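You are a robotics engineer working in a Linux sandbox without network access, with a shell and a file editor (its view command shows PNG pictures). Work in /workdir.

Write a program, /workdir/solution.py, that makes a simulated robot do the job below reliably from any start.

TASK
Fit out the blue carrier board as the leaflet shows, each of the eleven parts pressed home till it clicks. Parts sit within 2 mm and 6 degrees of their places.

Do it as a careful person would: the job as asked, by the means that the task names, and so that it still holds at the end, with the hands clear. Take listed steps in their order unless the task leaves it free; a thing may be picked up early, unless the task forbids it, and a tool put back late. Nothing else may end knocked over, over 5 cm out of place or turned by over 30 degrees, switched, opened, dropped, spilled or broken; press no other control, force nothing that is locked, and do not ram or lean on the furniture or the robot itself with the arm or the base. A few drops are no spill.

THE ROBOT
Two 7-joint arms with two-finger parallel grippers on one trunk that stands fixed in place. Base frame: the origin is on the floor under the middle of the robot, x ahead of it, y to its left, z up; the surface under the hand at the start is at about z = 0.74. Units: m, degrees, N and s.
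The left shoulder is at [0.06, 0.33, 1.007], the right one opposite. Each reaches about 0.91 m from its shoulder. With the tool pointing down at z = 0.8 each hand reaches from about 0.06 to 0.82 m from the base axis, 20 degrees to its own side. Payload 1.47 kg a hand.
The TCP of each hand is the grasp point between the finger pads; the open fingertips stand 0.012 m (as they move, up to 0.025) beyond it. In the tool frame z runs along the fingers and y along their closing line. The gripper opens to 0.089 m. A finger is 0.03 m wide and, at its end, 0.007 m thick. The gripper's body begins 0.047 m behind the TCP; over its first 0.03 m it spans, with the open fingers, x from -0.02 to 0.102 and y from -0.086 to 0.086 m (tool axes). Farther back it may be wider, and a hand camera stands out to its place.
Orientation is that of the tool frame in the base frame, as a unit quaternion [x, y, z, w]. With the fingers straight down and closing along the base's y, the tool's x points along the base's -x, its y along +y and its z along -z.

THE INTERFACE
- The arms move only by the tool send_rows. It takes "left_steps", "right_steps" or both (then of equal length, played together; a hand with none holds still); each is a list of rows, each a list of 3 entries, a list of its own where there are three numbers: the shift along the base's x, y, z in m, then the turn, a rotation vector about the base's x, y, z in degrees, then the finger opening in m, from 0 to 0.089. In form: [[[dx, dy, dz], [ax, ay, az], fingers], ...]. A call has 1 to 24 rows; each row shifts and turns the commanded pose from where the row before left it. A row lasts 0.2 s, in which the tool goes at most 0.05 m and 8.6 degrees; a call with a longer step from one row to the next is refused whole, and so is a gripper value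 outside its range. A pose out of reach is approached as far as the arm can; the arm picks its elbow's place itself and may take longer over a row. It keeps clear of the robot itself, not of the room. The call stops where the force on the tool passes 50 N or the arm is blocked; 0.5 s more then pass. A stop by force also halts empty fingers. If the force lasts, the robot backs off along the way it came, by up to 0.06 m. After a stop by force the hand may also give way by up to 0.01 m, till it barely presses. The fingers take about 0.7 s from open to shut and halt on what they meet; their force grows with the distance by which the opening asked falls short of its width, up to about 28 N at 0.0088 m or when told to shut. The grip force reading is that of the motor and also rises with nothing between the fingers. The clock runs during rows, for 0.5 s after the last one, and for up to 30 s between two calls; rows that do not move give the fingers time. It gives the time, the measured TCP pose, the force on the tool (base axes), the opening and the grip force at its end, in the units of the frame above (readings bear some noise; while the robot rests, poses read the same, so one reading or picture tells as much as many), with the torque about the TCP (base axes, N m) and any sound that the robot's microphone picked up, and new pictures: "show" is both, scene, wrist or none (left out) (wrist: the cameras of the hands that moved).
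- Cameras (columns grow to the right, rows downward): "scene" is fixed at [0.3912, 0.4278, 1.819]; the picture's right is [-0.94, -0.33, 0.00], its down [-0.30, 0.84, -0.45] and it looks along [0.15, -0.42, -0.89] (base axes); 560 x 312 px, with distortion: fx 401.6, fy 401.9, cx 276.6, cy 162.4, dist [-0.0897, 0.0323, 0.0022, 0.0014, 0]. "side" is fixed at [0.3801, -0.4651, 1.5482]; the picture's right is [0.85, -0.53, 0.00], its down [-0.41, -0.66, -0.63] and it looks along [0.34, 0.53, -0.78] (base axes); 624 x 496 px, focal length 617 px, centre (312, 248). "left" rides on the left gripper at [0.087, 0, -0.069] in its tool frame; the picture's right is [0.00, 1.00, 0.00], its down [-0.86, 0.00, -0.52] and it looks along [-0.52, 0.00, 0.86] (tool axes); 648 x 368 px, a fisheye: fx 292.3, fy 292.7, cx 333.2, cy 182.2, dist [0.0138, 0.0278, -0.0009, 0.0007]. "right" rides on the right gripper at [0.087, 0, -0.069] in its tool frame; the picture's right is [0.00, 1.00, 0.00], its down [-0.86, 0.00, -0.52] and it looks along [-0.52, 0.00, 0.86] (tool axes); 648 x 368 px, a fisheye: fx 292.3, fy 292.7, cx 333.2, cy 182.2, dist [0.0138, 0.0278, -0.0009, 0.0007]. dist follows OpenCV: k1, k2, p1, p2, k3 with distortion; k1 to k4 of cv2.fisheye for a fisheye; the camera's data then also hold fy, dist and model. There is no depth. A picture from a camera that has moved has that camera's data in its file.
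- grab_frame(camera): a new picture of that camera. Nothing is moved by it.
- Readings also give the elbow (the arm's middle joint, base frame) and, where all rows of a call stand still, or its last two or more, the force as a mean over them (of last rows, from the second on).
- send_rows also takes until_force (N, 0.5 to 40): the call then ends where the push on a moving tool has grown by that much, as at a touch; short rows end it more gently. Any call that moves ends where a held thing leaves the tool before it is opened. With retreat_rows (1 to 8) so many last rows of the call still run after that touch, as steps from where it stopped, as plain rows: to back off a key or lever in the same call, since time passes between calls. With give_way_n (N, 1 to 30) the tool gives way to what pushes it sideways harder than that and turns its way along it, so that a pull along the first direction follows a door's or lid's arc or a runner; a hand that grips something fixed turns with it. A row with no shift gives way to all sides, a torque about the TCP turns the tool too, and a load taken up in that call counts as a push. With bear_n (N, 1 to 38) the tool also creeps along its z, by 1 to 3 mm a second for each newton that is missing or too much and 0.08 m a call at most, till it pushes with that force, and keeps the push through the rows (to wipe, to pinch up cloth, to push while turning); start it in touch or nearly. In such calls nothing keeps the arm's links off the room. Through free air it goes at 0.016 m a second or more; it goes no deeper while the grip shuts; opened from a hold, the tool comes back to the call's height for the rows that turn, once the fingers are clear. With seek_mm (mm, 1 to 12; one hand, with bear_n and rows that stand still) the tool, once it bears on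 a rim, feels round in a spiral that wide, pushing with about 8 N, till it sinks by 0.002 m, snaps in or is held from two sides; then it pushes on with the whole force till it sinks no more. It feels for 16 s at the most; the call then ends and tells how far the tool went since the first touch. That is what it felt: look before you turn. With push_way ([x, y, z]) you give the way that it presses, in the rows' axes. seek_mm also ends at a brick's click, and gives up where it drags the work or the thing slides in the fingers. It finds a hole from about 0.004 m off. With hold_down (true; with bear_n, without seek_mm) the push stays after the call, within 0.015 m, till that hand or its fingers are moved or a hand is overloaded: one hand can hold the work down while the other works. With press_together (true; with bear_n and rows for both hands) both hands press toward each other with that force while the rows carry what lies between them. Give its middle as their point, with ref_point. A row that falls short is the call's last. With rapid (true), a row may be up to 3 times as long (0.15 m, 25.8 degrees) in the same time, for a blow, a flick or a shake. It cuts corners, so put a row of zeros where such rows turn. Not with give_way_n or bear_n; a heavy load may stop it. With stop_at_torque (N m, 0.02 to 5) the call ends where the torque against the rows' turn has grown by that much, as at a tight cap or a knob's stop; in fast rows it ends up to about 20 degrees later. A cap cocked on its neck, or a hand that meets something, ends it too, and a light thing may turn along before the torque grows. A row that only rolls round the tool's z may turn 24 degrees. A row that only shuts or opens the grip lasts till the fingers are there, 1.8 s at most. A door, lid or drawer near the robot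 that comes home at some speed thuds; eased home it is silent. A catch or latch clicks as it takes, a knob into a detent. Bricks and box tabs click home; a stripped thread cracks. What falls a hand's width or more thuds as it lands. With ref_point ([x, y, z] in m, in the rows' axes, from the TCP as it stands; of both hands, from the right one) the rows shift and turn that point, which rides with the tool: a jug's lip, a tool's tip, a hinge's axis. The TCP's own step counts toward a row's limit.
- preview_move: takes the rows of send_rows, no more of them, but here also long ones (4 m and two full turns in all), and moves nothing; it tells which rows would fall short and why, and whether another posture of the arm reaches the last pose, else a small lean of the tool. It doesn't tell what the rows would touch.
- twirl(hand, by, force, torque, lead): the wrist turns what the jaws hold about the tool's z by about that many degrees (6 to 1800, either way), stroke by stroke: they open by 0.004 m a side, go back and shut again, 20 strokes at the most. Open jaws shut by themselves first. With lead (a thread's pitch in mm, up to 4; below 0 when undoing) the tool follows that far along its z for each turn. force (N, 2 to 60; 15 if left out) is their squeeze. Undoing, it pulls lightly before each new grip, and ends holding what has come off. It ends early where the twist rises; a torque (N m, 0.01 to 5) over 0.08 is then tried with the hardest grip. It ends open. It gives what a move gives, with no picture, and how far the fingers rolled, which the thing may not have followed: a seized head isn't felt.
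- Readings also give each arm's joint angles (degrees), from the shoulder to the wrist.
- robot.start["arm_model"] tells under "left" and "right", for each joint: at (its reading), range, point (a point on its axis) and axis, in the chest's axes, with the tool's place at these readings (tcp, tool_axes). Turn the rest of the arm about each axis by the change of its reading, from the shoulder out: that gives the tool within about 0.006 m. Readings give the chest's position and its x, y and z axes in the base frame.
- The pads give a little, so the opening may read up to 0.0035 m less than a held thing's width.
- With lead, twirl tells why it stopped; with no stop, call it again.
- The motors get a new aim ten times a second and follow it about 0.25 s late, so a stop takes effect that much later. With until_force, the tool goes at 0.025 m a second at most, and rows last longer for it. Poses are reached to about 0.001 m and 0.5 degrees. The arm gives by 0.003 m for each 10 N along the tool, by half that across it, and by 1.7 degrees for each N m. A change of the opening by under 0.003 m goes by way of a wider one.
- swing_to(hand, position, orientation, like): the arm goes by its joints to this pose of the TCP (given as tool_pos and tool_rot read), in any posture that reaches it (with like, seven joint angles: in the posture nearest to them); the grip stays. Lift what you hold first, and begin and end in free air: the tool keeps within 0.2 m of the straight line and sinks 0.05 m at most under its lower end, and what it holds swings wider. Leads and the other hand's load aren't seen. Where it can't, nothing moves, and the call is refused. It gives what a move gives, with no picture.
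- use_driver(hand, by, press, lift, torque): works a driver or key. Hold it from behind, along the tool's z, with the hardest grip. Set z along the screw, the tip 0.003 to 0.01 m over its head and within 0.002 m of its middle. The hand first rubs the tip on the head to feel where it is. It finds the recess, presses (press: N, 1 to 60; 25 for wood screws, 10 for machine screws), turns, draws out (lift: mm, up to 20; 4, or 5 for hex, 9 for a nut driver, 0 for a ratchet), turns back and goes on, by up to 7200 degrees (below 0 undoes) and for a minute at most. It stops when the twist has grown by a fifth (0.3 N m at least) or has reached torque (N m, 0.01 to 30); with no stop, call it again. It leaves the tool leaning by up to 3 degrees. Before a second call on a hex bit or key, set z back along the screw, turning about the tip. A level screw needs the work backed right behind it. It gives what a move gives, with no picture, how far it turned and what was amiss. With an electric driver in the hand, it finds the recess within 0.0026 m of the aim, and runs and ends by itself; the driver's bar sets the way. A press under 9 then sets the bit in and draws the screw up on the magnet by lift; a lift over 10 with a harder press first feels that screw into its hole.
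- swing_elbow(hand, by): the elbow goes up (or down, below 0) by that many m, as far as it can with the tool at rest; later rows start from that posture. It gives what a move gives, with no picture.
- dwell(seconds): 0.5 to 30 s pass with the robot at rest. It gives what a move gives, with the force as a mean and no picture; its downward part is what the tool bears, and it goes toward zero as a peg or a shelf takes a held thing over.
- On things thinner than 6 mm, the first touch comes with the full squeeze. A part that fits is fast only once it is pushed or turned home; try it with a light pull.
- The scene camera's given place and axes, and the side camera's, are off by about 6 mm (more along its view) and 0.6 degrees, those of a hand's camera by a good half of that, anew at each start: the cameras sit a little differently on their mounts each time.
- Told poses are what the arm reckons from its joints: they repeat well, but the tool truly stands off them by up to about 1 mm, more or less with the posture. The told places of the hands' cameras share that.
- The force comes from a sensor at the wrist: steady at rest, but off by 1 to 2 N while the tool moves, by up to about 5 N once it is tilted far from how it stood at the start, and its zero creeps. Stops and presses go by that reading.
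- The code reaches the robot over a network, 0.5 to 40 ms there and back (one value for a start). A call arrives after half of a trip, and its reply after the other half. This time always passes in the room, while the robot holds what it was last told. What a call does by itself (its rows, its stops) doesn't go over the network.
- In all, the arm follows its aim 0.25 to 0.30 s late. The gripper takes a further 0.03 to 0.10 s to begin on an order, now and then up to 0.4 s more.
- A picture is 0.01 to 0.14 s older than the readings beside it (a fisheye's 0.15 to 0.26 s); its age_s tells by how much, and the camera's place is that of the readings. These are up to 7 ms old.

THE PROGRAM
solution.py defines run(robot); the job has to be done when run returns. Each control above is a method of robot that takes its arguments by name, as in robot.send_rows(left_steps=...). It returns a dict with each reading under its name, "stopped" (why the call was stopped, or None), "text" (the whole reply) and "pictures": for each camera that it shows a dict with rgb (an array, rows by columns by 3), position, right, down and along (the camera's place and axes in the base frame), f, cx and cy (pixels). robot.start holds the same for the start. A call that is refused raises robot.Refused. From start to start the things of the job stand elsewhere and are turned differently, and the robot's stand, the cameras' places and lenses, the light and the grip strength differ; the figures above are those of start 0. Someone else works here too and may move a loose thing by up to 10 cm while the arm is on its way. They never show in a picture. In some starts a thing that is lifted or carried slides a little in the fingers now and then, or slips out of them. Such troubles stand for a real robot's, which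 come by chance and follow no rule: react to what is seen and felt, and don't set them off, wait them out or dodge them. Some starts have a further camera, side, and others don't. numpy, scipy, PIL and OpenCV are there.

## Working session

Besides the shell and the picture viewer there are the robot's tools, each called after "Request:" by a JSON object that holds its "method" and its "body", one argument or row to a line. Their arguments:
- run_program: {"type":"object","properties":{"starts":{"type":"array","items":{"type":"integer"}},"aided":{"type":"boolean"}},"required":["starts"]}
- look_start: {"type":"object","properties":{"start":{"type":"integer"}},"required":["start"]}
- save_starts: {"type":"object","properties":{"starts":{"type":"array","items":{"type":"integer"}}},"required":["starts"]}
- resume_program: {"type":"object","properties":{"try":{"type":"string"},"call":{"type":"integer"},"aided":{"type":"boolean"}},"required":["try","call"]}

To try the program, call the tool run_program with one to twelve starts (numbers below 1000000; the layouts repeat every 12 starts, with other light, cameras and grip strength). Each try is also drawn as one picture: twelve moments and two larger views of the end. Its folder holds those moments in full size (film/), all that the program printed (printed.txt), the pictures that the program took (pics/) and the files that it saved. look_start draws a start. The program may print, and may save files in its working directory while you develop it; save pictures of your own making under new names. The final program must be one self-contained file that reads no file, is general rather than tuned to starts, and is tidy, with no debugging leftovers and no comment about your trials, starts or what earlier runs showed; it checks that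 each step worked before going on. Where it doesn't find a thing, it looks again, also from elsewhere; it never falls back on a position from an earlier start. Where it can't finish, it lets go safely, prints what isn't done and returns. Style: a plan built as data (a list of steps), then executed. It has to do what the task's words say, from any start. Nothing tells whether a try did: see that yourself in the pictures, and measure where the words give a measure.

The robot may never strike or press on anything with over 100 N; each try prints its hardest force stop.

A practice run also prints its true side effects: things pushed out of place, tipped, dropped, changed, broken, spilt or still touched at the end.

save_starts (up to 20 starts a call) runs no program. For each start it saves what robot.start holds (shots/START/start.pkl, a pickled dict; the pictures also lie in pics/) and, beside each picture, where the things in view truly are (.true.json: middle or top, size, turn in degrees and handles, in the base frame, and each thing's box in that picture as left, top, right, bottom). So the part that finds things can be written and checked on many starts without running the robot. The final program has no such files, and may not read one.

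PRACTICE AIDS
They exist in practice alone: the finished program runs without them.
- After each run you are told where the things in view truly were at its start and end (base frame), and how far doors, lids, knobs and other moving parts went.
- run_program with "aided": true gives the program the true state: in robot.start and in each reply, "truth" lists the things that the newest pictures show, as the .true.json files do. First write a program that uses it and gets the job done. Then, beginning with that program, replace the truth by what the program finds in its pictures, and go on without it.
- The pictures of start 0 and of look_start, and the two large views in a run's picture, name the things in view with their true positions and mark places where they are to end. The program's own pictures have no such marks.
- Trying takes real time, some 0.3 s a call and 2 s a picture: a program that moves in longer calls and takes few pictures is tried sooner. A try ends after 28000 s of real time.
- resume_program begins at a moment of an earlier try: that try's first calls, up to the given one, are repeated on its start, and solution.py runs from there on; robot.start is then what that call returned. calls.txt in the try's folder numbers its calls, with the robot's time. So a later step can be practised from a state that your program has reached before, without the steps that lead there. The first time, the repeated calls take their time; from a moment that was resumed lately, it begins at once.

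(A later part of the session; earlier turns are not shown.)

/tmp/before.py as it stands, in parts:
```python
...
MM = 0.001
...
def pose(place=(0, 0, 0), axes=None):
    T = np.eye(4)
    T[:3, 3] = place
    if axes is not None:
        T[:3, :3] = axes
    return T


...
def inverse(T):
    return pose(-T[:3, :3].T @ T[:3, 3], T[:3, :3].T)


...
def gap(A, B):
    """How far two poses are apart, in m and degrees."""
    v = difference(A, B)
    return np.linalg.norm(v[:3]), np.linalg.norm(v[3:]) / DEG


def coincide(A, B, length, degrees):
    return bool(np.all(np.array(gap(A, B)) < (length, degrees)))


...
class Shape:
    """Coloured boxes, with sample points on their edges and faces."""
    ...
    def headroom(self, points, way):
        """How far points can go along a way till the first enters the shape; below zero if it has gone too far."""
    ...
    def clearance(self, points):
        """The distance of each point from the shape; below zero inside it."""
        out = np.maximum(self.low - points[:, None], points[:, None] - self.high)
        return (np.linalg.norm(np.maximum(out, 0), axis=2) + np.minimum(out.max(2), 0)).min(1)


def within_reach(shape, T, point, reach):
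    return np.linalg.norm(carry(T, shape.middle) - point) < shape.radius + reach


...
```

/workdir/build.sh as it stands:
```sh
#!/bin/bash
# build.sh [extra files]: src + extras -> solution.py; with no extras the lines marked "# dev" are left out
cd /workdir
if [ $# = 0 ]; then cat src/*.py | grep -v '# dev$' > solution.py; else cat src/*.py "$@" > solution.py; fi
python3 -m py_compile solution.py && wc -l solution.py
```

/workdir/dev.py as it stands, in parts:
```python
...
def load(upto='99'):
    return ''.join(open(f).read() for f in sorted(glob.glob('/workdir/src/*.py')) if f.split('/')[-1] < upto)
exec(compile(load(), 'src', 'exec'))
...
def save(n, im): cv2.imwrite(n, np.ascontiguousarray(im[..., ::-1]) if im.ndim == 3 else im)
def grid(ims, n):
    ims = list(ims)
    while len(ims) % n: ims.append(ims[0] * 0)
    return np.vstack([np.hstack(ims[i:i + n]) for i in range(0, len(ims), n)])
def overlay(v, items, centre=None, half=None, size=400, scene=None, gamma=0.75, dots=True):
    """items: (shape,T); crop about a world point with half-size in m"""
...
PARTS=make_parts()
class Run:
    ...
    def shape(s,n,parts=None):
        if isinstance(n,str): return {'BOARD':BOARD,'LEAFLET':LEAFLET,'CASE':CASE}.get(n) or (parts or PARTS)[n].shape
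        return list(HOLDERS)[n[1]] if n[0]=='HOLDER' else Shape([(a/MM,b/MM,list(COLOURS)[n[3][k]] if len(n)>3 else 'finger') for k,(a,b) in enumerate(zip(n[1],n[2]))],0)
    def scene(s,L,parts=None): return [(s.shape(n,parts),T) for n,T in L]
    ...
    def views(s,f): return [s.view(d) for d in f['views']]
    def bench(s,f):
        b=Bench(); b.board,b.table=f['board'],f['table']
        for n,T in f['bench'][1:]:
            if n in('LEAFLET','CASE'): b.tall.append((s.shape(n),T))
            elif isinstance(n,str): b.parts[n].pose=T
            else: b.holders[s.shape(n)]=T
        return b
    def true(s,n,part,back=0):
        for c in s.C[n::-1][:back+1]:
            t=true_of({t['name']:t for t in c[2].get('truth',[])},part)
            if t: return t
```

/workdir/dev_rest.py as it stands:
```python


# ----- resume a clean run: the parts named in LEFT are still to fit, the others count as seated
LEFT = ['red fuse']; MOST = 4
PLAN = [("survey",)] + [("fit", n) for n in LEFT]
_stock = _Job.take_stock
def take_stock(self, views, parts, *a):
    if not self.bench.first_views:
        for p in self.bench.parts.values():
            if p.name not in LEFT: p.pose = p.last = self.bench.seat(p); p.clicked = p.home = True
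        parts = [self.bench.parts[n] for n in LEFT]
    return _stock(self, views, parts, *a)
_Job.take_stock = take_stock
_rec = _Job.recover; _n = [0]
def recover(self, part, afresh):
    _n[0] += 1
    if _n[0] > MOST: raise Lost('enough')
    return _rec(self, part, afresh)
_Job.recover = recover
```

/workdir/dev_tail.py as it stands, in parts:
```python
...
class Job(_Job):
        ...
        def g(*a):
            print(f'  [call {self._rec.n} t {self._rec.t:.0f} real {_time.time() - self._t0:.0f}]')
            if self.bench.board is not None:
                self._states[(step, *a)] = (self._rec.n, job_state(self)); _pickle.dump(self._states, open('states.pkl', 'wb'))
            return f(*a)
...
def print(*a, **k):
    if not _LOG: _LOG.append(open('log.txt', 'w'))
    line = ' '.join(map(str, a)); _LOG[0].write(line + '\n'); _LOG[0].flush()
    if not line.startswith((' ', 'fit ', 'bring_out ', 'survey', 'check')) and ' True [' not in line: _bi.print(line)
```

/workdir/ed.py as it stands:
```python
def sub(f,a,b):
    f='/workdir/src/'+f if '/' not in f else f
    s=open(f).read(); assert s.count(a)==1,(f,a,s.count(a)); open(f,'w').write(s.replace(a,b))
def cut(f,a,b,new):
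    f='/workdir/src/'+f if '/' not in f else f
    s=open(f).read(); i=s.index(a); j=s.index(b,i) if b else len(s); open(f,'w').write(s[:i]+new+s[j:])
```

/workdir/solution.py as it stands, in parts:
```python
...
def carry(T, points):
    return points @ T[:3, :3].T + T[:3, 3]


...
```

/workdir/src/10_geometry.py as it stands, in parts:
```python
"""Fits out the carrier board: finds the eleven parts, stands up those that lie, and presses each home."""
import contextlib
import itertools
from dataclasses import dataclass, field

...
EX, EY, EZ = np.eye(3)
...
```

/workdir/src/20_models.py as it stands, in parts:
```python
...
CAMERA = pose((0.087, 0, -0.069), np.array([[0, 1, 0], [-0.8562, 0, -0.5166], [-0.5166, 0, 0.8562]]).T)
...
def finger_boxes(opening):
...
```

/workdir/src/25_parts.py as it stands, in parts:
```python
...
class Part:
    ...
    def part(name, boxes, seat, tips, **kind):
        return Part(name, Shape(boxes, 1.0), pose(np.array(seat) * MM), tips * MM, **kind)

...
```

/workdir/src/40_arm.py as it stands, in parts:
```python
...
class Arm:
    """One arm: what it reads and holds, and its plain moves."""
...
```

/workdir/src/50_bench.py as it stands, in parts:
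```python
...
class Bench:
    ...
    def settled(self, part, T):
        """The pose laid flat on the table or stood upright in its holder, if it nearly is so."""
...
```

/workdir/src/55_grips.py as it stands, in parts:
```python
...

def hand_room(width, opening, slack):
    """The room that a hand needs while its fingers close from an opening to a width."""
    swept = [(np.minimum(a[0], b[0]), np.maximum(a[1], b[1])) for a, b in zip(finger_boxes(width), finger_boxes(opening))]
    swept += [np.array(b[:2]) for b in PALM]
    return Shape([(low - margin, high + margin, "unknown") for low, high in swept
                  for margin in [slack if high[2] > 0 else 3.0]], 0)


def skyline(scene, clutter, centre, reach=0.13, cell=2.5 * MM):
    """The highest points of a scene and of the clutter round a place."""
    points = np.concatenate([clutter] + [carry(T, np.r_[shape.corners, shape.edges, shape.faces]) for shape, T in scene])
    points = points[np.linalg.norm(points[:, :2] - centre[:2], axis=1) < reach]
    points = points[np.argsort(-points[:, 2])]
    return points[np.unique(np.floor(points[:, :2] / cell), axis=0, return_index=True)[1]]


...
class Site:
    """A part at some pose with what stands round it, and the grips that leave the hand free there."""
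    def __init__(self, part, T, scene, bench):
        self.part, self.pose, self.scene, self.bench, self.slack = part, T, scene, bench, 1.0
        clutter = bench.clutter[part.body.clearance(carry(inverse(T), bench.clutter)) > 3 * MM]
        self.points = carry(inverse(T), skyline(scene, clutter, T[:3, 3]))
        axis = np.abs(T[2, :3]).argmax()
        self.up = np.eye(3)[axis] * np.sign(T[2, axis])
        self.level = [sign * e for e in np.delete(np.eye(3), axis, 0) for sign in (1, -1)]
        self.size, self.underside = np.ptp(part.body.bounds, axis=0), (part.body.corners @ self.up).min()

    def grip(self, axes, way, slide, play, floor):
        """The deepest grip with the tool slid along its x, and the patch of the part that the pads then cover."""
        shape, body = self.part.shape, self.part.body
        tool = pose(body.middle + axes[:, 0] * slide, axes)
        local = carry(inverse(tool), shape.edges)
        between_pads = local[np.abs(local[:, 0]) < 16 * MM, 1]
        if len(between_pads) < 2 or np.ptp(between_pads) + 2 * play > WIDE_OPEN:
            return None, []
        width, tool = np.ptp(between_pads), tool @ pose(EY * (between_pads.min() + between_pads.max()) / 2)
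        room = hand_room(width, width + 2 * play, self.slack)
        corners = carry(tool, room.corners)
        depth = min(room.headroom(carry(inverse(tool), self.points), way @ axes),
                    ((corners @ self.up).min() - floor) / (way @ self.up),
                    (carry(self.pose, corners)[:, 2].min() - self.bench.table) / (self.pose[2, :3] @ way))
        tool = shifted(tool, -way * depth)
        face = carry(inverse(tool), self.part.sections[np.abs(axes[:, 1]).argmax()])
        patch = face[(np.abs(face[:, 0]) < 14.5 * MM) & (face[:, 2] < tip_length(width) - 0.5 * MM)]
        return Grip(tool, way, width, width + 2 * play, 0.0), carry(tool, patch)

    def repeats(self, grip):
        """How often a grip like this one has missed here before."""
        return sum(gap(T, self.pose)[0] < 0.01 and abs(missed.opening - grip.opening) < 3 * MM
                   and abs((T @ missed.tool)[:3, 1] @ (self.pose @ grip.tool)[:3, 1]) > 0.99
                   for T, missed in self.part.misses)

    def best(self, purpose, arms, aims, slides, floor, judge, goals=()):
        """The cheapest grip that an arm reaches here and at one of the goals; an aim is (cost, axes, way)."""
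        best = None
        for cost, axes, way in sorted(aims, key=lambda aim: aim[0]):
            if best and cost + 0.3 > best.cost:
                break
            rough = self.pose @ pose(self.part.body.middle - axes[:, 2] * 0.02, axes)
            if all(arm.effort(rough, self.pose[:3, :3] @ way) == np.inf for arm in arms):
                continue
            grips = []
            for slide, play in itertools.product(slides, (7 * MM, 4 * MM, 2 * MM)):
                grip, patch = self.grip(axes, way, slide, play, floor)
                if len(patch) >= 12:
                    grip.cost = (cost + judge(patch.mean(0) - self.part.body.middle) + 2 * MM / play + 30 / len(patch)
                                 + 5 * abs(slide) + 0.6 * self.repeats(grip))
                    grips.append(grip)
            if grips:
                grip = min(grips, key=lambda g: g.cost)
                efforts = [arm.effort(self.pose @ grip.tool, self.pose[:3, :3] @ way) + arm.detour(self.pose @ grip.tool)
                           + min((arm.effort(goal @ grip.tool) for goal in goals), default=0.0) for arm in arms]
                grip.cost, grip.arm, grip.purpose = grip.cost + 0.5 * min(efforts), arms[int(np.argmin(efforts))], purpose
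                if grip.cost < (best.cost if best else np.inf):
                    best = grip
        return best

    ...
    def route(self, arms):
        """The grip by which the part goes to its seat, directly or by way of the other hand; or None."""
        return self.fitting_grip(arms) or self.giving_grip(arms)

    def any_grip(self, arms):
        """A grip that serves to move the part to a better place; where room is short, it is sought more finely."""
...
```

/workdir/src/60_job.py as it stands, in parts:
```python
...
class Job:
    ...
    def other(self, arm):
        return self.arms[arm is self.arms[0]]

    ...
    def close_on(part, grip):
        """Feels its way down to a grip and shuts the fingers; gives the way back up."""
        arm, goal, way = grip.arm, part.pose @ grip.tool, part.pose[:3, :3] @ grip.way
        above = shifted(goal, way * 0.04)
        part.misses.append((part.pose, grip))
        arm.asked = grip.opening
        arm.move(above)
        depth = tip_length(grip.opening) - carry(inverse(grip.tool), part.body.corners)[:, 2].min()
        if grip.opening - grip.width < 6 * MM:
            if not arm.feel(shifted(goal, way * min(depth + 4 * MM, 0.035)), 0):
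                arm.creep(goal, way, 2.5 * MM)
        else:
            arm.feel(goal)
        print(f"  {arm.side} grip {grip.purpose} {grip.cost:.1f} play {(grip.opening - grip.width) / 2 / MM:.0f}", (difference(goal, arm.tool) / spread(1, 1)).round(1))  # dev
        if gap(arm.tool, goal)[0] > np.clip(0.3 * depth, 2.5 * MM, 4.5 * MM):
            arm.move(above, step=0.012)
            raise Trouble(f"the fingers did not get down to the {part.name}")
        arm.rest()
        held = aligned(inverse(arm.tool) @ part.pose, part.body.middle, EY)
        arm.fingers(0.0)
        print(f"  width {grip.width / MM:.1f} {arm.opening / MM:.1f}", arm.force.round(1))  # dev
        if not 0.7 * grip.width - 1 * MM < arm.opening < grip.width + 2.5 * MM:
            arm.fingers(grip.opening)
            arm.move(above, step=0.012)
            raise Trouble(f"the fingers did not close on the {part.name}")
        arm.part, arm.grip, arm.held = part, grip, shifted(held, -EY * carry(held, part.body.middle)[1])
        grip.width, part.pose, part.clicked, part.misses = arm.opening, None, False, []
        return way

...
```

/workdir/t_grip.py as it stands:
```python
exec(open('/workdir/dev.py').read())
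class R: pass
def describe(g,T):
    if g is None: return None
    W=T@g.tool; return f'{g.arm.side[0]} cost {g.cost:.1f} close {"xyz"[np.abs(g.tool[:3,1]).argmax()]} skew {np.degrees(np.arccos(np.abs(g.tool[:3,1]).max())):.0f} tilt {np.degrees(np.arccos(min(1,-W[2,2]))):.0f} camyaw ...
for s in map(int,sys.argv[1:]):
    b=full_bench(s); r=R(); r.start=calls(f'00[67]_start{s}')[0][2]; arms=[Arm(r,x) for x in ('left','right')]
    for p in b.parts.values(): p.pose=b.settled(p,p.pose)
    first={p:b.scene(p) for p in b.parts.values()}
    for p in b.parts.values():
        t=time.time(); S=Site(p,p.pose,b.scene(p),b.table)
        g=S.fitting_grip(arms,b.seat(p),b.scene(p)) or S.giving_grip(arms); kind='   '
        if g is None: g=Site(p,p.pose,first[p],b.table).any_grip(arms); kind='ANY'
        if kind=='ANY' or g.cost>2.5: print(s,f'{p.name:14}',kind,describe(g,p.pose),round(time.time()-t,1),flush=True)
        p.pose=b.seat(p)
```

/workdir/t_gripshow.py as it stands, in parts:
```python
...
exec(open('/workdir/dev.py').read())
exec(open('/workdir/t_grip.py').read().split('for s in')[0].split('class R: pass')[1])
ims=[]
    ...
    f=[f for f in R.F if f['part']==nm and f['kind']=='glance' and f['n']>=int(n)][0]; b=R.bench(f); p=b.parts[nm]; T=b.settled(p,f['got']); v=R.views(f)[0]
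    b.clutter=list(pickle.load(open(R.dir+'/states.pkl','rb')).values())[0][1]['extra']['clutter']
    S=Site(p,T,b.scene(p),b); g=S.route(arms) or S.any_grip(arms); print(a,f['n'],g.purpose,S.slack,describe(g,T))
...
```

Request:
{"method": "resume_program", "body": {
  "try": "024_start422",
  "call": 595,
  "aided": true
}}

```text
start 422: the program ran to its end; ended at 1255 s after 250 calls; force stops 0; side effects: none; picture: runs/025_start422/film.png
truly, at the start (base frame, m): red node module middle [0.729, 0.15, 0.77], turned -91.0 degrees; yellow node module middle [0.634, 0.193, 0.77], turned -91.0 degrees; green node module middle [0.729, 0.192, 0.77], turned -91.0 degrees; orange node module middle [0.634, 0.151, 0.77], turned -91.0 degrees; clock card middle [0.654, -0.133, 0.765], turned -92.0 degrees; purple radio stick middle [0.653, -0.175, 0.767], turned -92.0 degrees; power module middle [0.435, 0.096, 0.746], turned 41.0 degrees; grey relay middle [0.405, -0.046, 0.748], turned -118.0 degrees; red fuse middle [0.501, -0.165, 0.743], turned 87.0 degrees; blue fuse middle [0.523, 0.115, 0.745], turned -90.0 degrees; copper chip cooler middle [0.743, -0.05, 0.749], turned 156.0 degrees; yellow deck middle [0.527, -0.28, 0.757], turned -93.0 degrees; card holder middle [0.613, -0.153, 0.747], turned -92.0 degrees; yellow patch lead middle [0.53, 0.283, 0.743]; red patch lead middle [0.529, 0.367, 0.743]; blue deck middle [0.667, -0.28, 0.757], turned -87.0 degrees
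truly, at the end (base frame, m): red node module middle [0.657, 0.07, 0.787], turned -90.0 degrees; yellow node module middle [0.657, 0.03, 0.787], turned -90.0 degrees; green node module middle [0.657, -0.01, 0.787], turned -90.0 degrees; orange node module middle [0.657, -0.05, 0.786], turned -90.0 degrees; clock card middle [0.54, -0.01, 0.78], turned -90.0 degrees; purple radio stick middle [0.54, -0.05, 0.783], turned -90.0 degrees; power module middle [0.503, 0.07, 0.782], turned -90.0 degrees; grey relay middle [0.495, 0.03, 0.78], turned -90.0 degrees; red fuse middle [0.495, -0.01, 0.775], turned 90.0 degrees; blue fuse middle [0.495, -0.05, 0.775], turned 90.0 degrees; copper chip cooler middle [0.537, 0.036, 0.771], turned 90.0 degrees; blue patch lead middle [0.529, 0.452, 0.743]; green deck middle [0.527, -0.432, 0.757], turned -92.0 degrees; green patch lead middle [0.529, 0.538, 0.743]; red patch lead middle [0.529, 0.367, 0.743]; stack base middle [0.537, -0.61, 0.75], turned -90.0 degrees
there is no room to grip the red fuse
the fingers did not close on the red fuse
the fingers did not close on the red fuse
All eleven parts are home.
```

```bash
cd /workdir; grep -v '^     ' runs/025_start422/log.txt | cut -c1-190; python3 - <<'EOF'
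exec(open('/workdir/dev.py').read())
R=Run('025_start422')
for f in R.F:
    if f['part']=='red fuse': print(f['kind'],f['n'],None if f['got'] is None else (carry(f['got'],PARTS['red fuse'].shape.middle).round(4), f['got'][2,:3].round(2)), round(f['edges'],2), (R.true(f['n'],'red fuse',6) or {}).get('centre'))
f=R.F[-1]; print(f['board'][:3,3],f['table']); print([(n,T[:3,3].round(4)) for n,T in f['bench'] if not isinstance(n,str)])
EOF
```

```text
survey
  [call 0 t 0 real 0]
red fuse: 0.49 True [ 0.6161 -0.0936  0.7425]
fit red fuse
  [call 62 t 865 real 155]
  seen from above: 0.61 0.34 0.67 0.33 [  -1.3    2.1    0.1 -159.7  -75.3    1.9]
there is no room to grip the red fuse
red fuse: 0.51 True [ 0.616  -0.0939  0.744 ]
  seen from above: 0.39 0.53 0.39 0.53 [ 0.6 -0.2 -0.  -0.1  0.2  0.7]
  right grip put_down 7.7 play 2 [-0.3  0.5 -0.2  0.3 -0.  -0.3]
  width 25.9 15.1 [ 0.  -0.7  1.7]
the fingers did not close on the red fuse
red fuse: 0.42 True [ 0.6187 -0.0934  0.744 ]
  seen from above: 0.71 0.35 0.71 0.35 [-0.5  1.9  0.1  0.5 -0.2 -1. ]
  right grip put_down 4.3 play 7 [ 0.2  0.7 -0.3  0.2  0.2  0. ]
  width 24.8 15.1 [ 1.1 -0.9  1.8]
the fingers did not close on the red fuse
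red fuse: 0.34 True [ 0.6235 -0.0957  0.7429]
  seen from above: 0.69 0.23 0.70 0.23 [-0.1  1.4  0.1  2.7  0.2  0.1]
  right grip put_down 3.1 play 7 [ 0.1  0.5 -1.2 -0.1  0.   0.2]
  width 21.7 15.5 [0.2 0.1 1.2]
red fuse: 0.50 True [0.4028 0.0014 0.7408]
  seen from above: 0.72 0.69 0.72 0.69 [ 0.4  0.  -0.   0.1 -0.   0.2]
  right grip hand_over 2.0 play 7 [-0.1  0.1 -0.2 -0.1 -0.2 -0. ]
  width 18.3 18.4 [ 0.   0.3 -0.2]
  in the giving hand: 0.51 0.60 [-0.1 -4.9 -6.6 -1.9 -0.  -0. ]
  left grip press_home 1.6 play 7 [-0.   0.4 -0.6  0.   0.1  0.2]
  width 6.0 6.5 [-0.6  0.6 -0.1]
  face on: 0.55 0.54 [-0.3  0.   2.5  0.1 -0.1  0. ]
  aim: board 0.63 [-0.5  0.3  0.7  0.1 -0.  -0. ]
  red fuse seated: 0.70 0.71 [   0.    -0.3   -0.5    0.     1.2 -179.9]
All eleven parts are home.
find 62 (array([ 0.6123, -0.0952,  0.7424]), array([-0.14,  0.99, -0.03])) 0.65 [0.613, -0.096, 0.745]
glance 65 (array([ 0.6114, -0.093 ,  0.7425]), array([-0.17,  0.99, -0.02])) 0.61 [0.613, -0.096, 0.745]
find 88 (array([ 0.6122, -0.0955,  0.7437]), array([ 0.19, -0.98, -0.08])) 0.67 [0.613, -0.096, 0.745]
glance 93 (array([ 0.6128, -0.0958,  0.7437]), array([ 0.19, -0.98, -0.07])) 0.39 [0.613, -0.096, 0.745]
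find 126 (array([ 0.6146, -0.0941,  0.744 ]), array([ 0.27, -0.96, -0.01])) 0.66 [0.615, -0.094, 0.745]
glance 129 (array([ 0.6141, -0.0921,  0.744 ]), array([ 0.27, -0.96, -0.01])) 0.71 [0.615, -0.094, 0.745]
find 158 (array([ 0.6194, -0.0955,  0.7431]), array([ 0.16, -0.99,  0.05])) 0.66 [0.62, -0.096, 0.745]
glance 161 (array([ 0.6193, -0.0942,  0.7432]), array([ 0.19, -0.98,  0.05])) 0.69 [0.62, -0.096, 0.745]
find 191 (array([ 0.3991, -0.0004,  0.7397]), array([-0.  , -1.  ,  0.01])) 0.65 [0.4, 0.0, 0.743]
glance 199 (array([ 0.3995, -0.0004,  0.7407]), array([ 0., -1., -0.])) 0.72 [0.4, 0.0, 0.743]
hand_over 214 (array([ 0.4002, -0.0048,  0.9102]), array([-0.  , -0.03,  1.  ])) 0.51 [0.4, -0.004, 0.913]
measure 222 (array([ 0.3999, -0.0043,  0.9127]), array([-0.  , -0.03,  1.  ])) 0.55 [0.4, -0.004, 0.913]
[0.5863 0.0106 0.7578] 0.7377619134887158
[(('HOLDER', 0), array([0.6349, 0.1722, 0.737 ])), (('HOLDER', 1), array([ 0.6131, -0.152 ,  0.7379]))]
```

```bash
cd /workdir; sed -n 672,978p runs/024_start422/calls.txt | awk '{d=$2-p; p=$2; if ($4=="grab_frame") printf "\n%s G ", $1; else printf "%s:%.1f ", substr($4,1,2), d}' | grep -v "^[0-9]* G se:[0-9.]* sw:[0-9.]* se:[0-9.]* dw:[0-9.]* $" | cut -c1-200; python3 - <<'EOF'
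exec(open('/workdir/dev.py').read())
for n in (724,729,760,765,795,825,853,856,883,886,913,916,942,946,972,976,1002,1005,1032,1035):
    p=json.load(open(glob.glob(f'/workdir/runs/024_start422/pics/{n}_*.json')[0]))
    T=pose(p['position'],np.column_stack([p['right'],p['down'],p['along']]))@inverse(CAMERA)
    print(n,T[:3,3].round(4),'x',T[:3,0].round(2),'y',T[:3,1].round(2),'z',T[:3,2].round(2),'goal',(T[:3,3]+T[:3,2]*0.055).round(4))
EOF
```

```text
677 G se:26.3 se:1.7 se:0.9 dw:1.6 dw:1.5 se:1.3 se:3.6 dw:1.0 
711 G dw:31.6 dw:1.5 se:1.4 se:1.3 sw:5.5 se:0.9 dw:1.1 
739 G se:27.3 se:2.1 se:1.2 dw:1.5 dw:1.5 se:1.6 se:3.2 dw:1.0 
768 G se:28.4 se:3.1 dw:1.0 se:1.2 se:1.1 se:1.4 dw:1.5 dw:1.6 se:1.3 se:3.6 dw:1.0 
795 G se:10.4 dw:1.1 
798 G se:25.4 se:2.1 se:1.2 dw:1.5 dw:1.5 se:1.6 se:1.3 sw:5.8 se:0.9 dw:1.1 
824 G se:25.3 dw:1.0 
827 G se:24.0 se:2.1 se:1.1 dw:1.5 dw:1.6 se:1.5 se:1.3 sw:5.6 se:1.0 dw:1.0 
853 G se:7.9 dw:1.0 
856 G se:23.6 se:2.2 se:1.1 dw:1.6 dw:1.5 se:1.5 se:1.3 sw:5.7 se:0.9 dw:1.1 
882 G se:7.1 dw:1.0 
885 G se:26.5 se:2.1 se:1.2 dw:1.5 dw:1.5 se:1.4 se:1.3 sw:5.6 se:1.0 dw:1.0 
911 G se:25.4 dw:1.1 
914 G se:21.1 se:2.2 se:1.1 dw:1.5 dw:1.6 se:1.3 se:1.3 sw:5.5 se:1.0 dw:1.0 
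940 G se:27.4 dw:1.1 
943 G se:24.0 se:2.1 se:1.1 dw:1.6 dw:1.5 se:1.3 se:1.3 sw:5.5 se:0.9 dw:1.1 
969 G se:25.2 dw:1.0 
972 G se:26.7 se:2.0 se:1.1 se:1.2 sw:2.1 se:1.0 
724 [ 0.6215 -0.1229  0.8184] x [ 0.06 -0.92 -0.38] y [-0.99 -0.11  0.1 ] z [-0.13  0.37 -0.92] goal [ 0.6142 -0.1026  0.7678]
729 [ 0.6226 -0.1523  0.7984] x [-0.01  0.61  0.79] y [ 0.99  0.13 -0.08] z [-0.16  0.78 -0.6 ] goal [ 0.6141 -0.1092  0.7653]
760 [ 0.6144 -0.145   0.8078] x [-0.09  0.73  0.67] y [1.   0.09 0.02] z [-0.05  0.67 -0.74] goal [ 0.6117 -0.108   0.7672]
765 [ 0.6116 -0.1107  0.819 ] x [ 0.08 -0.97 -0.21] y [-1.   -0.08 -0.01] z [-0.    0.21 -0.98] goal [ 0.6116 -0.099   0.7652]
795 [ 0.6188 -0.1448  0.8095] x [-0.05  0.75  0.66] y [ 0.99  0.11 -0.05] z [-0.11  0.65 -0.75] goal [ 0.6129 -0.1088  0.7683]
825 [ 0.6194 -0.1529  0.7981] x [-0.03  0.57  0.82] y [ 0.99  0.11 -0.04] z [-0.11  0.81 -0.57] goal [ 0.6132 -0.1082  0.7666]
853 [ 0.6168 -0.1054  0.8742] x [ 0. -1. -0.] y [-1. -0.  0.] z [-0.  0. -1.] goal [ 0.6166 -0.1053  0.8192]
856 [ 0.619  -0.1097  0.8197] x [ 0.04 -0.98 -0.2 ] y [-1.   -0.05  0.02] z [-0.03  0.2  -0.98] goal [ 0.6171 -0.0989  0.7658]
883 [ 0.6211 -0.1052  0.8742] x [ 0. -1. -0.] y [-1.   -0.    0.01] z [-0.01  0.   -1.  ] goal [ 0.6208 -0.1051  0.8192]
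886 [ 0.6184 -0.1115  0.8194] x [-0.05 -0.98 -0.21] y [-1.    0.04  0.04] z [-0.03  0.21 -0.98] goal [ 0.6166 -0.0999  0.7657]
913 [ 0.6066 -0.1085  0.8743] x [ 0.01 -1.    0.  ] y [-1.   -0.01  0.  ] z [-0. -0. -1.] goal [ 0.6066 -0.1087  0.8193]
916 [ 0.6195 -0.1101  0.8199] x [ 0.05 -0.98 -0.19] y [-1.   -0.06  0.04] z [-0.05  0.18 -0.98] goal [ 0.6169 -0.0999  0.7659]
942 [ 0.6207 -0.1044  0.8741] x [ 0. -1.  0.] y [-1. -0.  0.] z [-0. -0. -1.] goal [ 0.6205 -0.1045  0.8191]
946 [ 0.6168 -0.1108  0.8195] x [ 0.05 -0.98 -0.21] y [-1.   -0.05 -0.  ] z [-0.01  0.21 -0.98] goal [ 0.6162 -0.0992  0.7657]
972 [ 0.6205 -0.1045  0.8739] x [ 0. -1.  0.] y [-1.   -0.    0.01] z [-0.01 -0.   -1.  ] goal [ 0.6202 -0.1046  0.8189]
976 [ 0.6179 -0.1106  0.8193] x [-0.05 -0.98 -0.21] y [-1.    0.05  0.04] z [-0.03  0.21 -0.98] goal [ 0.6164 -0.0991  0.7655]
1002 [ 0.6206 -0.1047  0.874 ] x [ 0. -1.  0.] y [-1. -0.  0.] z [-0. -0. -1.] goal [ 0.6205 -0.1048  0.819 ]
1005 [ 0.6184 -0.1101  0.8194] x [-0.06 -0.98 -0.2 ] y [-1.    0.05  0.05] z [-0.04  0.21 -0.98] goal [ 0.6165 -0.0987  0.7656]
1032 [ 0.6207 -0.1045  0.874 ] x [ 0. -1.  0.] y [-1. -0.  0.] z [-0. -0. -1.] goal [ 0.6206 -0.1046  0.819 ]
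1035 [ 0.6173 -0.1115  0.8189] x [-0.05 -0.98 -0.21] y [-1.    0.05  0.02] z [-0.01  0.21 -0.98] goal [ 0.6166 -0.0998  0.7651]
```

```bash
cd /workdir; cp -r src src_old8; cat > /tmp/e3.py <<'EOF'
import sys; sys.path.insert(0,'/workdir')
from ed import *
m='55_grips.py'
sub(m,'''        self.points = carry(inverse(T), skyline(scene, clutter, T[:3, 3]))
''','''        self.points = carry(inverse(T), skyline(scene, clutter, T[:3, 3]))
        self.walls = [(shape, inverse(at) @ T) for shape, at in scene if within_reach(shape, at, T[:3, 3], 0.04)]
''')
sub(m,'''                    (carry(self.pose, corners)[:, 2].min() - self.bench.table) / (self.pose[2, :3] @ way))
''','''                    (carry(self.pose, corners)[:, 2].min() - self.bench.table) / (self.pose[2, :3] @ way),
                    *(wall.headroom(carry(T, corners), -T[:3, :3] @ way) for wall, T in self.walls))
''')
cut(m,'''    def repeats(self, grip):''','''    def best(self''','''    def repeats(self, grip):
        """How often a grip has missed here with the hand in this pose, and how often with the fingers so opened."""
        tool = self.pose @ grip.tool
        missed = [(T @ other.tool, other.opening) for T, other in self.part.misses if gap(T, self.pose)[0] < 0.01]
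        return (sum(coincide(T, tool, 6 * MM, 10) for T, _ in missed)
                + sum(abs(opening - grip.opening) < 3 * MM and abs(T[:3, 1] @ tool[:3, 1]) > 0.99 for T, opening in missed))

''')
sub(m,'0.6 * self.repeats(grip)','0.5 * self.repeats(grip)')
sub('60_job.py','''        if not 0.7 * grip.width - 1 * MM < arm.opening < grip.width + 2.5 * MM:
''','''        body = np.ptp(carry(held, part.body.corners)[:, 1])
        if not 0.7 * min(body, grip.width) - 1 * MM < arm.opening < grip.width + 2.5 * MM:
''')
EOF
python3 /tmp/e3.py; grep -h "slipped\|did not\|no room\|not where\|different" runs/02[234]_start*/printed.txt | sort | uniq -c | sort -rn | head -30
cat > t_walls.py <<'EOF'
"""t_walls.py SRC RUN...: replans every recorded glance that is not a plain grip"""
import sys,glob
exec(open('/workdir/dev.py').read().replace("/workdir/src/","/workdir/"+sys.argv[1]+"/"))
exec(open('/workdir/t_grip.py').read().split('for s in')[0].split('class R: pass')[1])
for run in sys.argv[2:]:
    R=Run(run); r=type('R',(),{})(); r.start=R.C[0][2]; arms=[Arm(r,x) for x in ('left','right')]
    st=list(pickle.load(open(R.dir+'/states.pkl','rb')).values()); seen=set()
    log=open(R.dir+'/log.txt').read()
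    for f in R.F:
        if f['kind']!='glance' or f['got'] is None or f['n'] in seen: continue
        seen.add(f['n']); b=R.bench(f); p=b.parts[f['part']]; T=b.settled(p,f['got']); b.clutter=st[0][1]['extra']['clutter']
        t=time.time(); S=Site(p,T,b.scene(p),b); g=S.route(arms) or Site(p,T,b.scene(p),b).any_grip(arms)
        print(run,f['n'],p.name,g and g.purpose,describe(g,T),'#',round(time.time()-t,1),flush=True)
EOF
nproc
RUNS="023_start312 023_start313 023_start314 023_start315 023_start316 023_start317 023_start318 023_start319 023_start320 023_start321 023_start322 023_start323 025_start422"
(OMP_NUM_THREADS=1 timeout 550 python3 t_walls.py src_old8 $RUNS > /tmp/w_old.txt 2>&1 &  OMP_NUM_THREADS=1 timeout 550 python3 t_walls.py src $RUNS > /tmp/w_new.txt 2>&1; wait); wc -l /tmp/w_*.txt; diff <(sed 's/ #.*//' /tmp/w_old.txt) <(sed 's/ #.*//' /tmp/w_new.txt); for f in old new; do awk -F'#' '{s+=$2} END {print s}' /tmp/w_$f.txt; done
```

```text
     11 the fingers did not get down to the red fuse
     10 the fingers did not get down to the blue fuse
      8 the blue fuse is not where it was
      5 the cooler slipped in the fingers
      4 the fingers did not close on the blue fuse
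      3 the relay slipped in the fingers
      3 the red fuse slipped in the fingers
      3 the power module slipped in the fingers
      3 the fingers did not close on the cooler
      2 the relay is not where it was
      2 the fingers did not get down to the power module
      2 the blue fuse slipped in the fingers
      1 there is no room to grip the red fuse
      1 the red fuse is not where it was
      1 the green module slipped in the fingers
      1 the fingers did not get down to the relay
      1 the fingers did not close on the relay
      1 the fingers did not close on the red fuse
      1 the fingers did not close on the power module
      1 the fingers did not close on the green module
      1 the clock slipped in the fingers
2
  160 /tmp/w_new.txt
  160 /tmp/w_old.txt
  320 total
34c34
< 023_start314 400 blue fuse put_down r cost 1.5 close x skew 0 tilt 10 camyaw 87 w 19/27 tcp [ 0.  25.5  7.5]
---
> 023_start314 400 blue fuse put_down r cost 1.0 close x skew 0 tilt 10 camyaw 87 w 19/33 tcp [ 0.  25.1  7.5]
40c40
< 023_start315 170 green module press_home l cost 0.5 close y skew 0 tilt 0 camyaw -178 w 8/22 tcp [ 0.1  0.  58.9]
---
> 023_start315 170 green module press_home l cost 0.5 close y skew 0 tilt 0 camyaw -178 w 8/22 tcp [ 0.1  0.  59. ]
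49c49
< 023_start316 64 relay put_down l cost 0.7 close x skew 0 tilt 15 camyaw 160 w 23/37 tcp [ 0.  21.8 12.6]
---
> 023_start316 64 relay put_down l cost 0.9 close x skew 0 tilt 15 camyaw 160 w 23/37 tcp [ 0.  21.8  9.5]
63c63
< 023_start317 69 power module hand_over l cost 0.6 close x skew 0 tilt 29 camyaw 89 w 42/56 tcp [  0.  -22.9  15. ]
---
> 023_start317 69 power module hand_over l cost 0.6 close x skew 0 tilt 29 camyaw 89 w 42/56 tcp [  0.  -23.2  15. ]
81c81
< 023_start318 197 cooler press_home r cost 1.3 close x skew 0 tilt 16 camyaw -161 w 30/44 tcp [ 0.  0. 38.]
---
> 023_start318 197 cooler press_home r cost 1.1 close x skew 0 tilt 8 camyaw -161 w 30/44 tcp [ 0.  -3.  38.1]
101c101
< 023_start319 542 red fuse put_down r cost 4.9 close x skew 24 tilt 0 camyaw -151 w 23/27 tcp [ 5.3 23.3 -6.6]
---
> 023_start319 542 red fuse put_down l cost 4.4 close x skew 18 tilt 0 camyaw 35 w 20/24 tcp [  4.3  22.8 -10. ]
149,151c149,151
< 023_start323 363 relay hand_over r cost 1.6 close x skew 0 tilt 0 camyaw 147 w 23/27 tcp [ 0.  18.6 -4. ]
< 023_start323 429 power module put_down l cost 2.2 close x skew 12 tilt 22 camyaw 92 w 46/60 tcp [ -1.8 -27.5   3.1]
< 023_start323 460 power module put_down l cost 1.6 close x skew 12 tilt 22 camyaw 91 w 47/61 tcp [ -1.5 -25.8   6.1]
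---
> 023_start323 363 relay put_down l cost 0.4 close x skew 0 tilt 0 camyaw 147 w 23/37 tcp [ 0.  18.6 13. ]
> 023_start323 429 power module put_down l cost 3.6 close x skew 12 tilt 22 camyaw 92 w 45/59 tcp [ -2.1 -28.8   0.1]
> 023_start323 460 power module put_down l cost 2.8 close x skew 12 tilt 22 camyaw 91 w 45/53 tcp [ -2.1 -28.    0.1]
157c157
< 025_start422 93 red fuse put_down r cost 7.7 close z skew 18 tilt 42 camyaw -83 w 26/30 tcp [ -6.4 -28.    6.6]
---
> 025_start422 93 red fuse None None
159c159
< 025_start422 161 red fuse put_down r cost 3.1 close z skew 0 tilt 11 camyaw 86 w 22/36 tcp [ -3.  -25.8   4.1]
---
> 025_start422 161 red fuse put_down r cost 2.9 close z skew 4 tilt 11 camyaw 90 w 23/37 tcp [ -2.8 -24.7   4. ]
103.7
165.8
```

```bash
cd /workdir; cp sol_024.py solution.py; cat > /tmp/e4.py <<'EOF'
import sys; sys.path.insert(0,'/workdir')
from ed import *
m='55_grips.py'
sub('10_geometry.py','import contextlib\n','import contextlib\nimport functools\n')
sub(m,'def hand_room(','@functools.lru_cache(maxsize=2048)\ndef hand_room(')
sub(m,'''        width, tool = np.ptp(between_pads), tool @ pose(EY * (between_pads.min() + between_pads.max()) / 2)
        room = hand_room(width, width + 2 * play, self.slack)
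        corners = carry(tool, room.corners)
''','''        width, tool = round(np.ptp(between_pads), 4), tool @ pose(EY * (between_pads.min() + between_pads.max()) / 2)
        room, bare = (hand_room(width, width + 2 * play, slack) for slack in (self.slack, 0.0))
        corners = carry(tool, room.corners)
''')
sub(m,'wall.headroom(carry(T, corners), -T[:3, :3] @ way)','wall.headroom(carry(T @ tool, bare.corners), -T[:3, :3] @ way)')
EOF
python3 /tmp/e4.py
RUNS="023_start312 023_start313 023_start314 023_start315 023_start316 023_start317 023_start318 023_start319 023_start320 023_start321 023_start322 023_start323 025_start422"
OMP_NUM_THREADS=1 timeout 400 python3 t_walls.py src $RUNS > /tmp/w_new.txt 2>&1; diff <(sed 's/ #.*//;s/ tcp.*//' /tmp/w_old.txt) <(sed 's/ #.*//;s/ tcp.*//' /tmp/w_new.txt); awk -F'#' '{s+=$2} END {print s}' /tmp/w_new.txt
```

```text
81c81
< 023_start318 197 cooler press_home r cost 1.3 close x skew 0 tilt 16 camyaw -161 w 30/44
---
> 023_start318 197 cooler press_home r cost 1.1 close x skew 0 tilt 8 camyaw -161 w 30/44
150,151c150,151
< 023_start323 429 power module put_down l cost 2.2 close x skew 12 tilt 22 camyaw 92 w 46/60
< 023_start323 460 power module put_down l cost 1.6 close x skew 12 tilt 22 camyaw 91 w 47/61
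---
> 023_start323 429 power module put_down l cost 3.5 close x skew 24 tilt 22 camyaw 79 w 51/65
> 023_start323 460 power module put_down l cost 2.8 close x skew 12 tilt 22 camyaw 91 w 45/53
107.1
```

```bash
cd /workdir; cat > /tmp/d1.py <<'EOF'
exec(open('/workdir/dev.py').read())
exec(open('/workdir/t_grip.py').read().split('for s in')[0].split('class R: pass')[1])
ims=[]
for run,nm,n in (('023_start323','power module',429),('023_start323','power module',460),('022_start203','power module',426),('023_start318','cooler',197)):
    R=Run(run); r=type('R',(),{})(); r.start=R.C[0][2]; arms=[Arm(r,x) for x in ('left','right')]
    f=[f for f in R.F if f['part']==nm and f['kind']=='glance' and f['n']>=n][0]; b=R.bench(f); p=b.parts[nm]; T=b.settled(p,f['got'])
    b.clutter=list(pickle.load(open(R.dir+'/states.pkl','rb')).values())[0][1]['extra']['clutter']
    S=Site(p,T,b.scene(p),b); walls=S.walls; S.walls=[]; g=S.route(arms) or S.any_grip(arms); print(run,n,describe(g,T))
    C=hand_room(g.width,g.opening,0.0).corners
    for w,L in walls:
        d=np.array([w.headroom(carry(L@g.tool,c[None]),-L[:3,:3]@g.way) for c in C]); k=d.argmin()
        if d[k]<0.002: print('  wall',len(w.low),'corner',k,C[k]*1e3,'headroom',round(d[k]*1e3,1),'clear',(w.clearance(carry(L@g.tool,C[k][None]))*1e3).round(1),'at',carry(T@g.tool,C[k]))
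    S.walls=walls; S.slack=1.0; g=S.route(arms) or S.any_grip(arms); print('   new',describe(g,T))
    v=R.views(f)[0]; F=Shape(finger_boxes(g.width)[:3]+finger_boxes(g.width)[5:8],1.5)
    ims+=[overlay(v,[(p.shape,T),(F,T@g.tool)]+list(b.holders.items()),carry(T,p.shape.middle),0.055,390,scene=[])]
save('v/a.png',grid(ims,4))
EOF
python3 /tmp/d1.py
```

```text
023_start323 429 l cost 2.2 close x skew 12 tilt 22 camyaw 92 w 46/60 tcp [ -1.8 -27.5   3.1]
  wall 1 corner 25 [-19.     -53.     -10.4323] headroom -7.2 clear [-2.5] at [0.7227 0.1949 0.7827]
   new l cost 3.5 close x skew 24 tilt 22 camyaw 79 w 51/65 tcp [ -1.2 -27.3  12.3]
023_start323 460 l cost 1.6 close x skew 12 tilt 22 camyaw 91 w 47/61 tcp [ -1.5 -25.8   6.1]
  wall 1 corner 25 [-19.     -53.3    -10.5131] headroom -12.1 clear [-4.3] at [0.7219 0.1966 0.7828]
   new l cost 2.8 close x skew 12 tilt 22 camyaw 91 w 45/53 tcp [ -2.1 -28.    0.1]
022_start203 426 l cost 1.5 close x skew 12 tilt 36 camyaw -88 w 47/61 tcp [  0.  -23.9  15. ]
  wall 1 corner 71 [ 19.      53.65   -10.6098] headroom -16.2 clear [-7.3] at [0.7197 0.2019 0.7899]
   new l cost 2.1 close x skew 12 tilt 36 camyaw -88 w 47/61 tcp [ -2.  -25.6   5.4]
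023_start318 197 r cost 1.3 close x skew 0 tilt 16 camyaw -161 w 30/44 tcp [ 0.  0. 38.]
   new r cost 1.1 close x skew 0 tilt 8 camyaw -161 w 30/44 tcp [ 0.  -3.  38.1]
```

View /workdir/v/a.png

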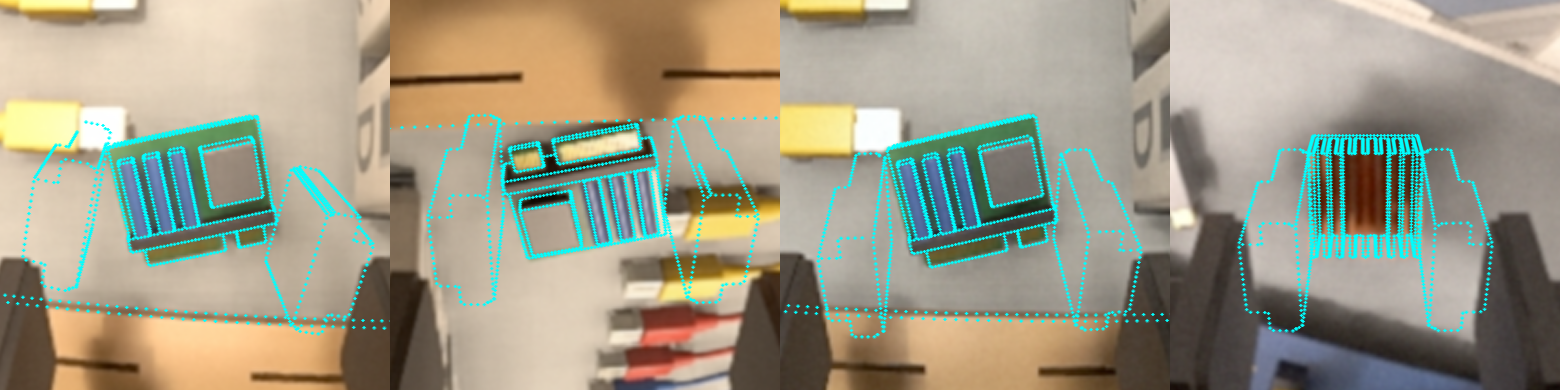

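```bash
cd /workdir; sed -i 's/MOST = 4/MOST = 6/' dev_rest.py; ./build.sh dev_tail.py dev_rest.py
```

```text
1990 solution.py
```

Request:
{"method": "resume_program", "body": {
  "try": "024_start422",
  "call": 595,
  "aided": false
}}

```text
start 422: the program ran to its end; ended at 1039 s after 154 calls; force stops 0; side effects: none; picture: runs/026_start422/film.png
truly, at the start (base frame, m): red node module middle [0.729, 0.15, 0.77], turned -91.0 degrees; yellow node module middle [0.634, 0.193, 0.77], turned -91.0 degrees; green node module middle [0.729, 0.192, 0.77], turned -91.0 degrees; orange node module middle [0.634, 0.151, 0.77], turned -91.0 degrees; clock card middle [0.654, -0.133, 0.765], turned -92.0 degrees; purple radio stick middle [0.653, -0.175, 0.767], turned -92.0 degrees; power module middle [0.435, 0.096, 0.746], turned 41.0 degrees; grey relay middle [0.405, -0.046, 0.748], turned -118.0 degrees; red fuse middle [0.501, -0.165, 0.743], turned 87.0 degrees; blue fuse middle [0.523, 0.115, 0.745], turned -90.0 degrees; copper chip cooler middle [0.743, -0.05, 0.749], turned 156.0 degrees; yellow deck middle [0.527, -0.28, 0.757], turned -93.0 degrees; card holder middle [0.613, -0.153, 0.747], turned -92.0 degrees; yellow patch lead middle [0.53, 0.283, 0.743]; red patch lead middle [0.529, 0.367, 0.743]; blue deck middle [0.667, -0.28, 0.757], turned -87.0 degrees
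truly, at the end (base frame, m): red node module middle [0.657, 0.07, 0.787], turned -90.0 degrees; yellow node module middle [0.657, 0.03, 0.787], turned -90.0 degrees; green node module middle [0.657, -0.01, 0.787], turned -90.0 degrees; orange node module middle [0.657, -0.05, 0.786], turned -90.0 degrees; clock card middle [0.54, -0.01, 0.78], turned -90.0 degrees; purple radio stick middle [0.54, -0.05, 0.783], turned -90.0 degrees; power module middle [0.503, 0.07, 0.782], turned -90.0 degrees; grey relay middle [0.495, 0.03, 0.78], turned -90.0 degrees; red fuse middle [0.495, -0.01, 0.776], turned -90.0 degrees; blue fuse middle [0.495, -0.05, 0.775], turned 90.0 degrees; copper chip cooler middle [0.537, 0.036, 0.771], turned 90.0 degrees; blue patch lead middle [0.529, 0.452, 0.743]; green deck middle [0.527, -0.432, 0.757], turned -92.0 degrees; green patch lead middle [0.529, 0.538, 0.743]; red patch lead middle [0.529, 0.367, 0.743]; stack base middle [0.537, -0.61, 0.75], turned -90.0 degrees
All eleven parts are home.
```

```bash
cd /workdir; grep -v '^     ' runs/026_start422/log.txt | cut -c1-190
```

```text
survey
  [call 0 t 0 real 0]
red fuse: 0.50 True [ 0.6161 -0.0935  0.7428]
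fit red fuse
  [call 62 t 862 real 106]
  seen from above: 0.53 0.51 0.53 0.51 [ 0.4  0.1 -0.   0.4  0.2  1.7]
  right grip put_down 9.0 play 4 [-0.4 -0.6  0.2 -0.  -0.2 -0.1]
  width 25.5 15.1 [ 0.2 -1.7  1.2]
red fuse: 0.58 True [0.3905 0.0081 0.7408]
  seen from above: 0.74 0.89 0.74 0.89 [ 0.2  0.4 -0.   0.2  0.2 -0.4]
  left grip hand_over 2.0 play 7 [-0.1  0.2 -0.  -0.   0.1 -0.1]
  width 18.3 18.4 [-0.5  0.9  0. ]
  in the giving hand: 0.65 0.48 [-0.   0.   0.9 -1.   0.  -0.2]
  right grip press_home 0.6 play 7 [-0.3 -0.2 -0.7  0.1 -0.1  0.1]
  width 6.0 6.1 [ 0.1  0.6 -0.1]
  face on: 0.48 0.78 [-0.2 -0.  -1.2 -0.  -0.  -0. ]
  aim: board 0.69 [-0.4  0.   0.7 -0.   0.   0. ]
  red fuse seated: 0.75 0.85 [-0.  -0.   0.9 -0.7 -0.2 -0. ]
All eleven parts are home.
```

```bash
cd /workdir; cp -r src src_old9; ./build.sh dev_tail.py
```

```text
1971 solution.py
```

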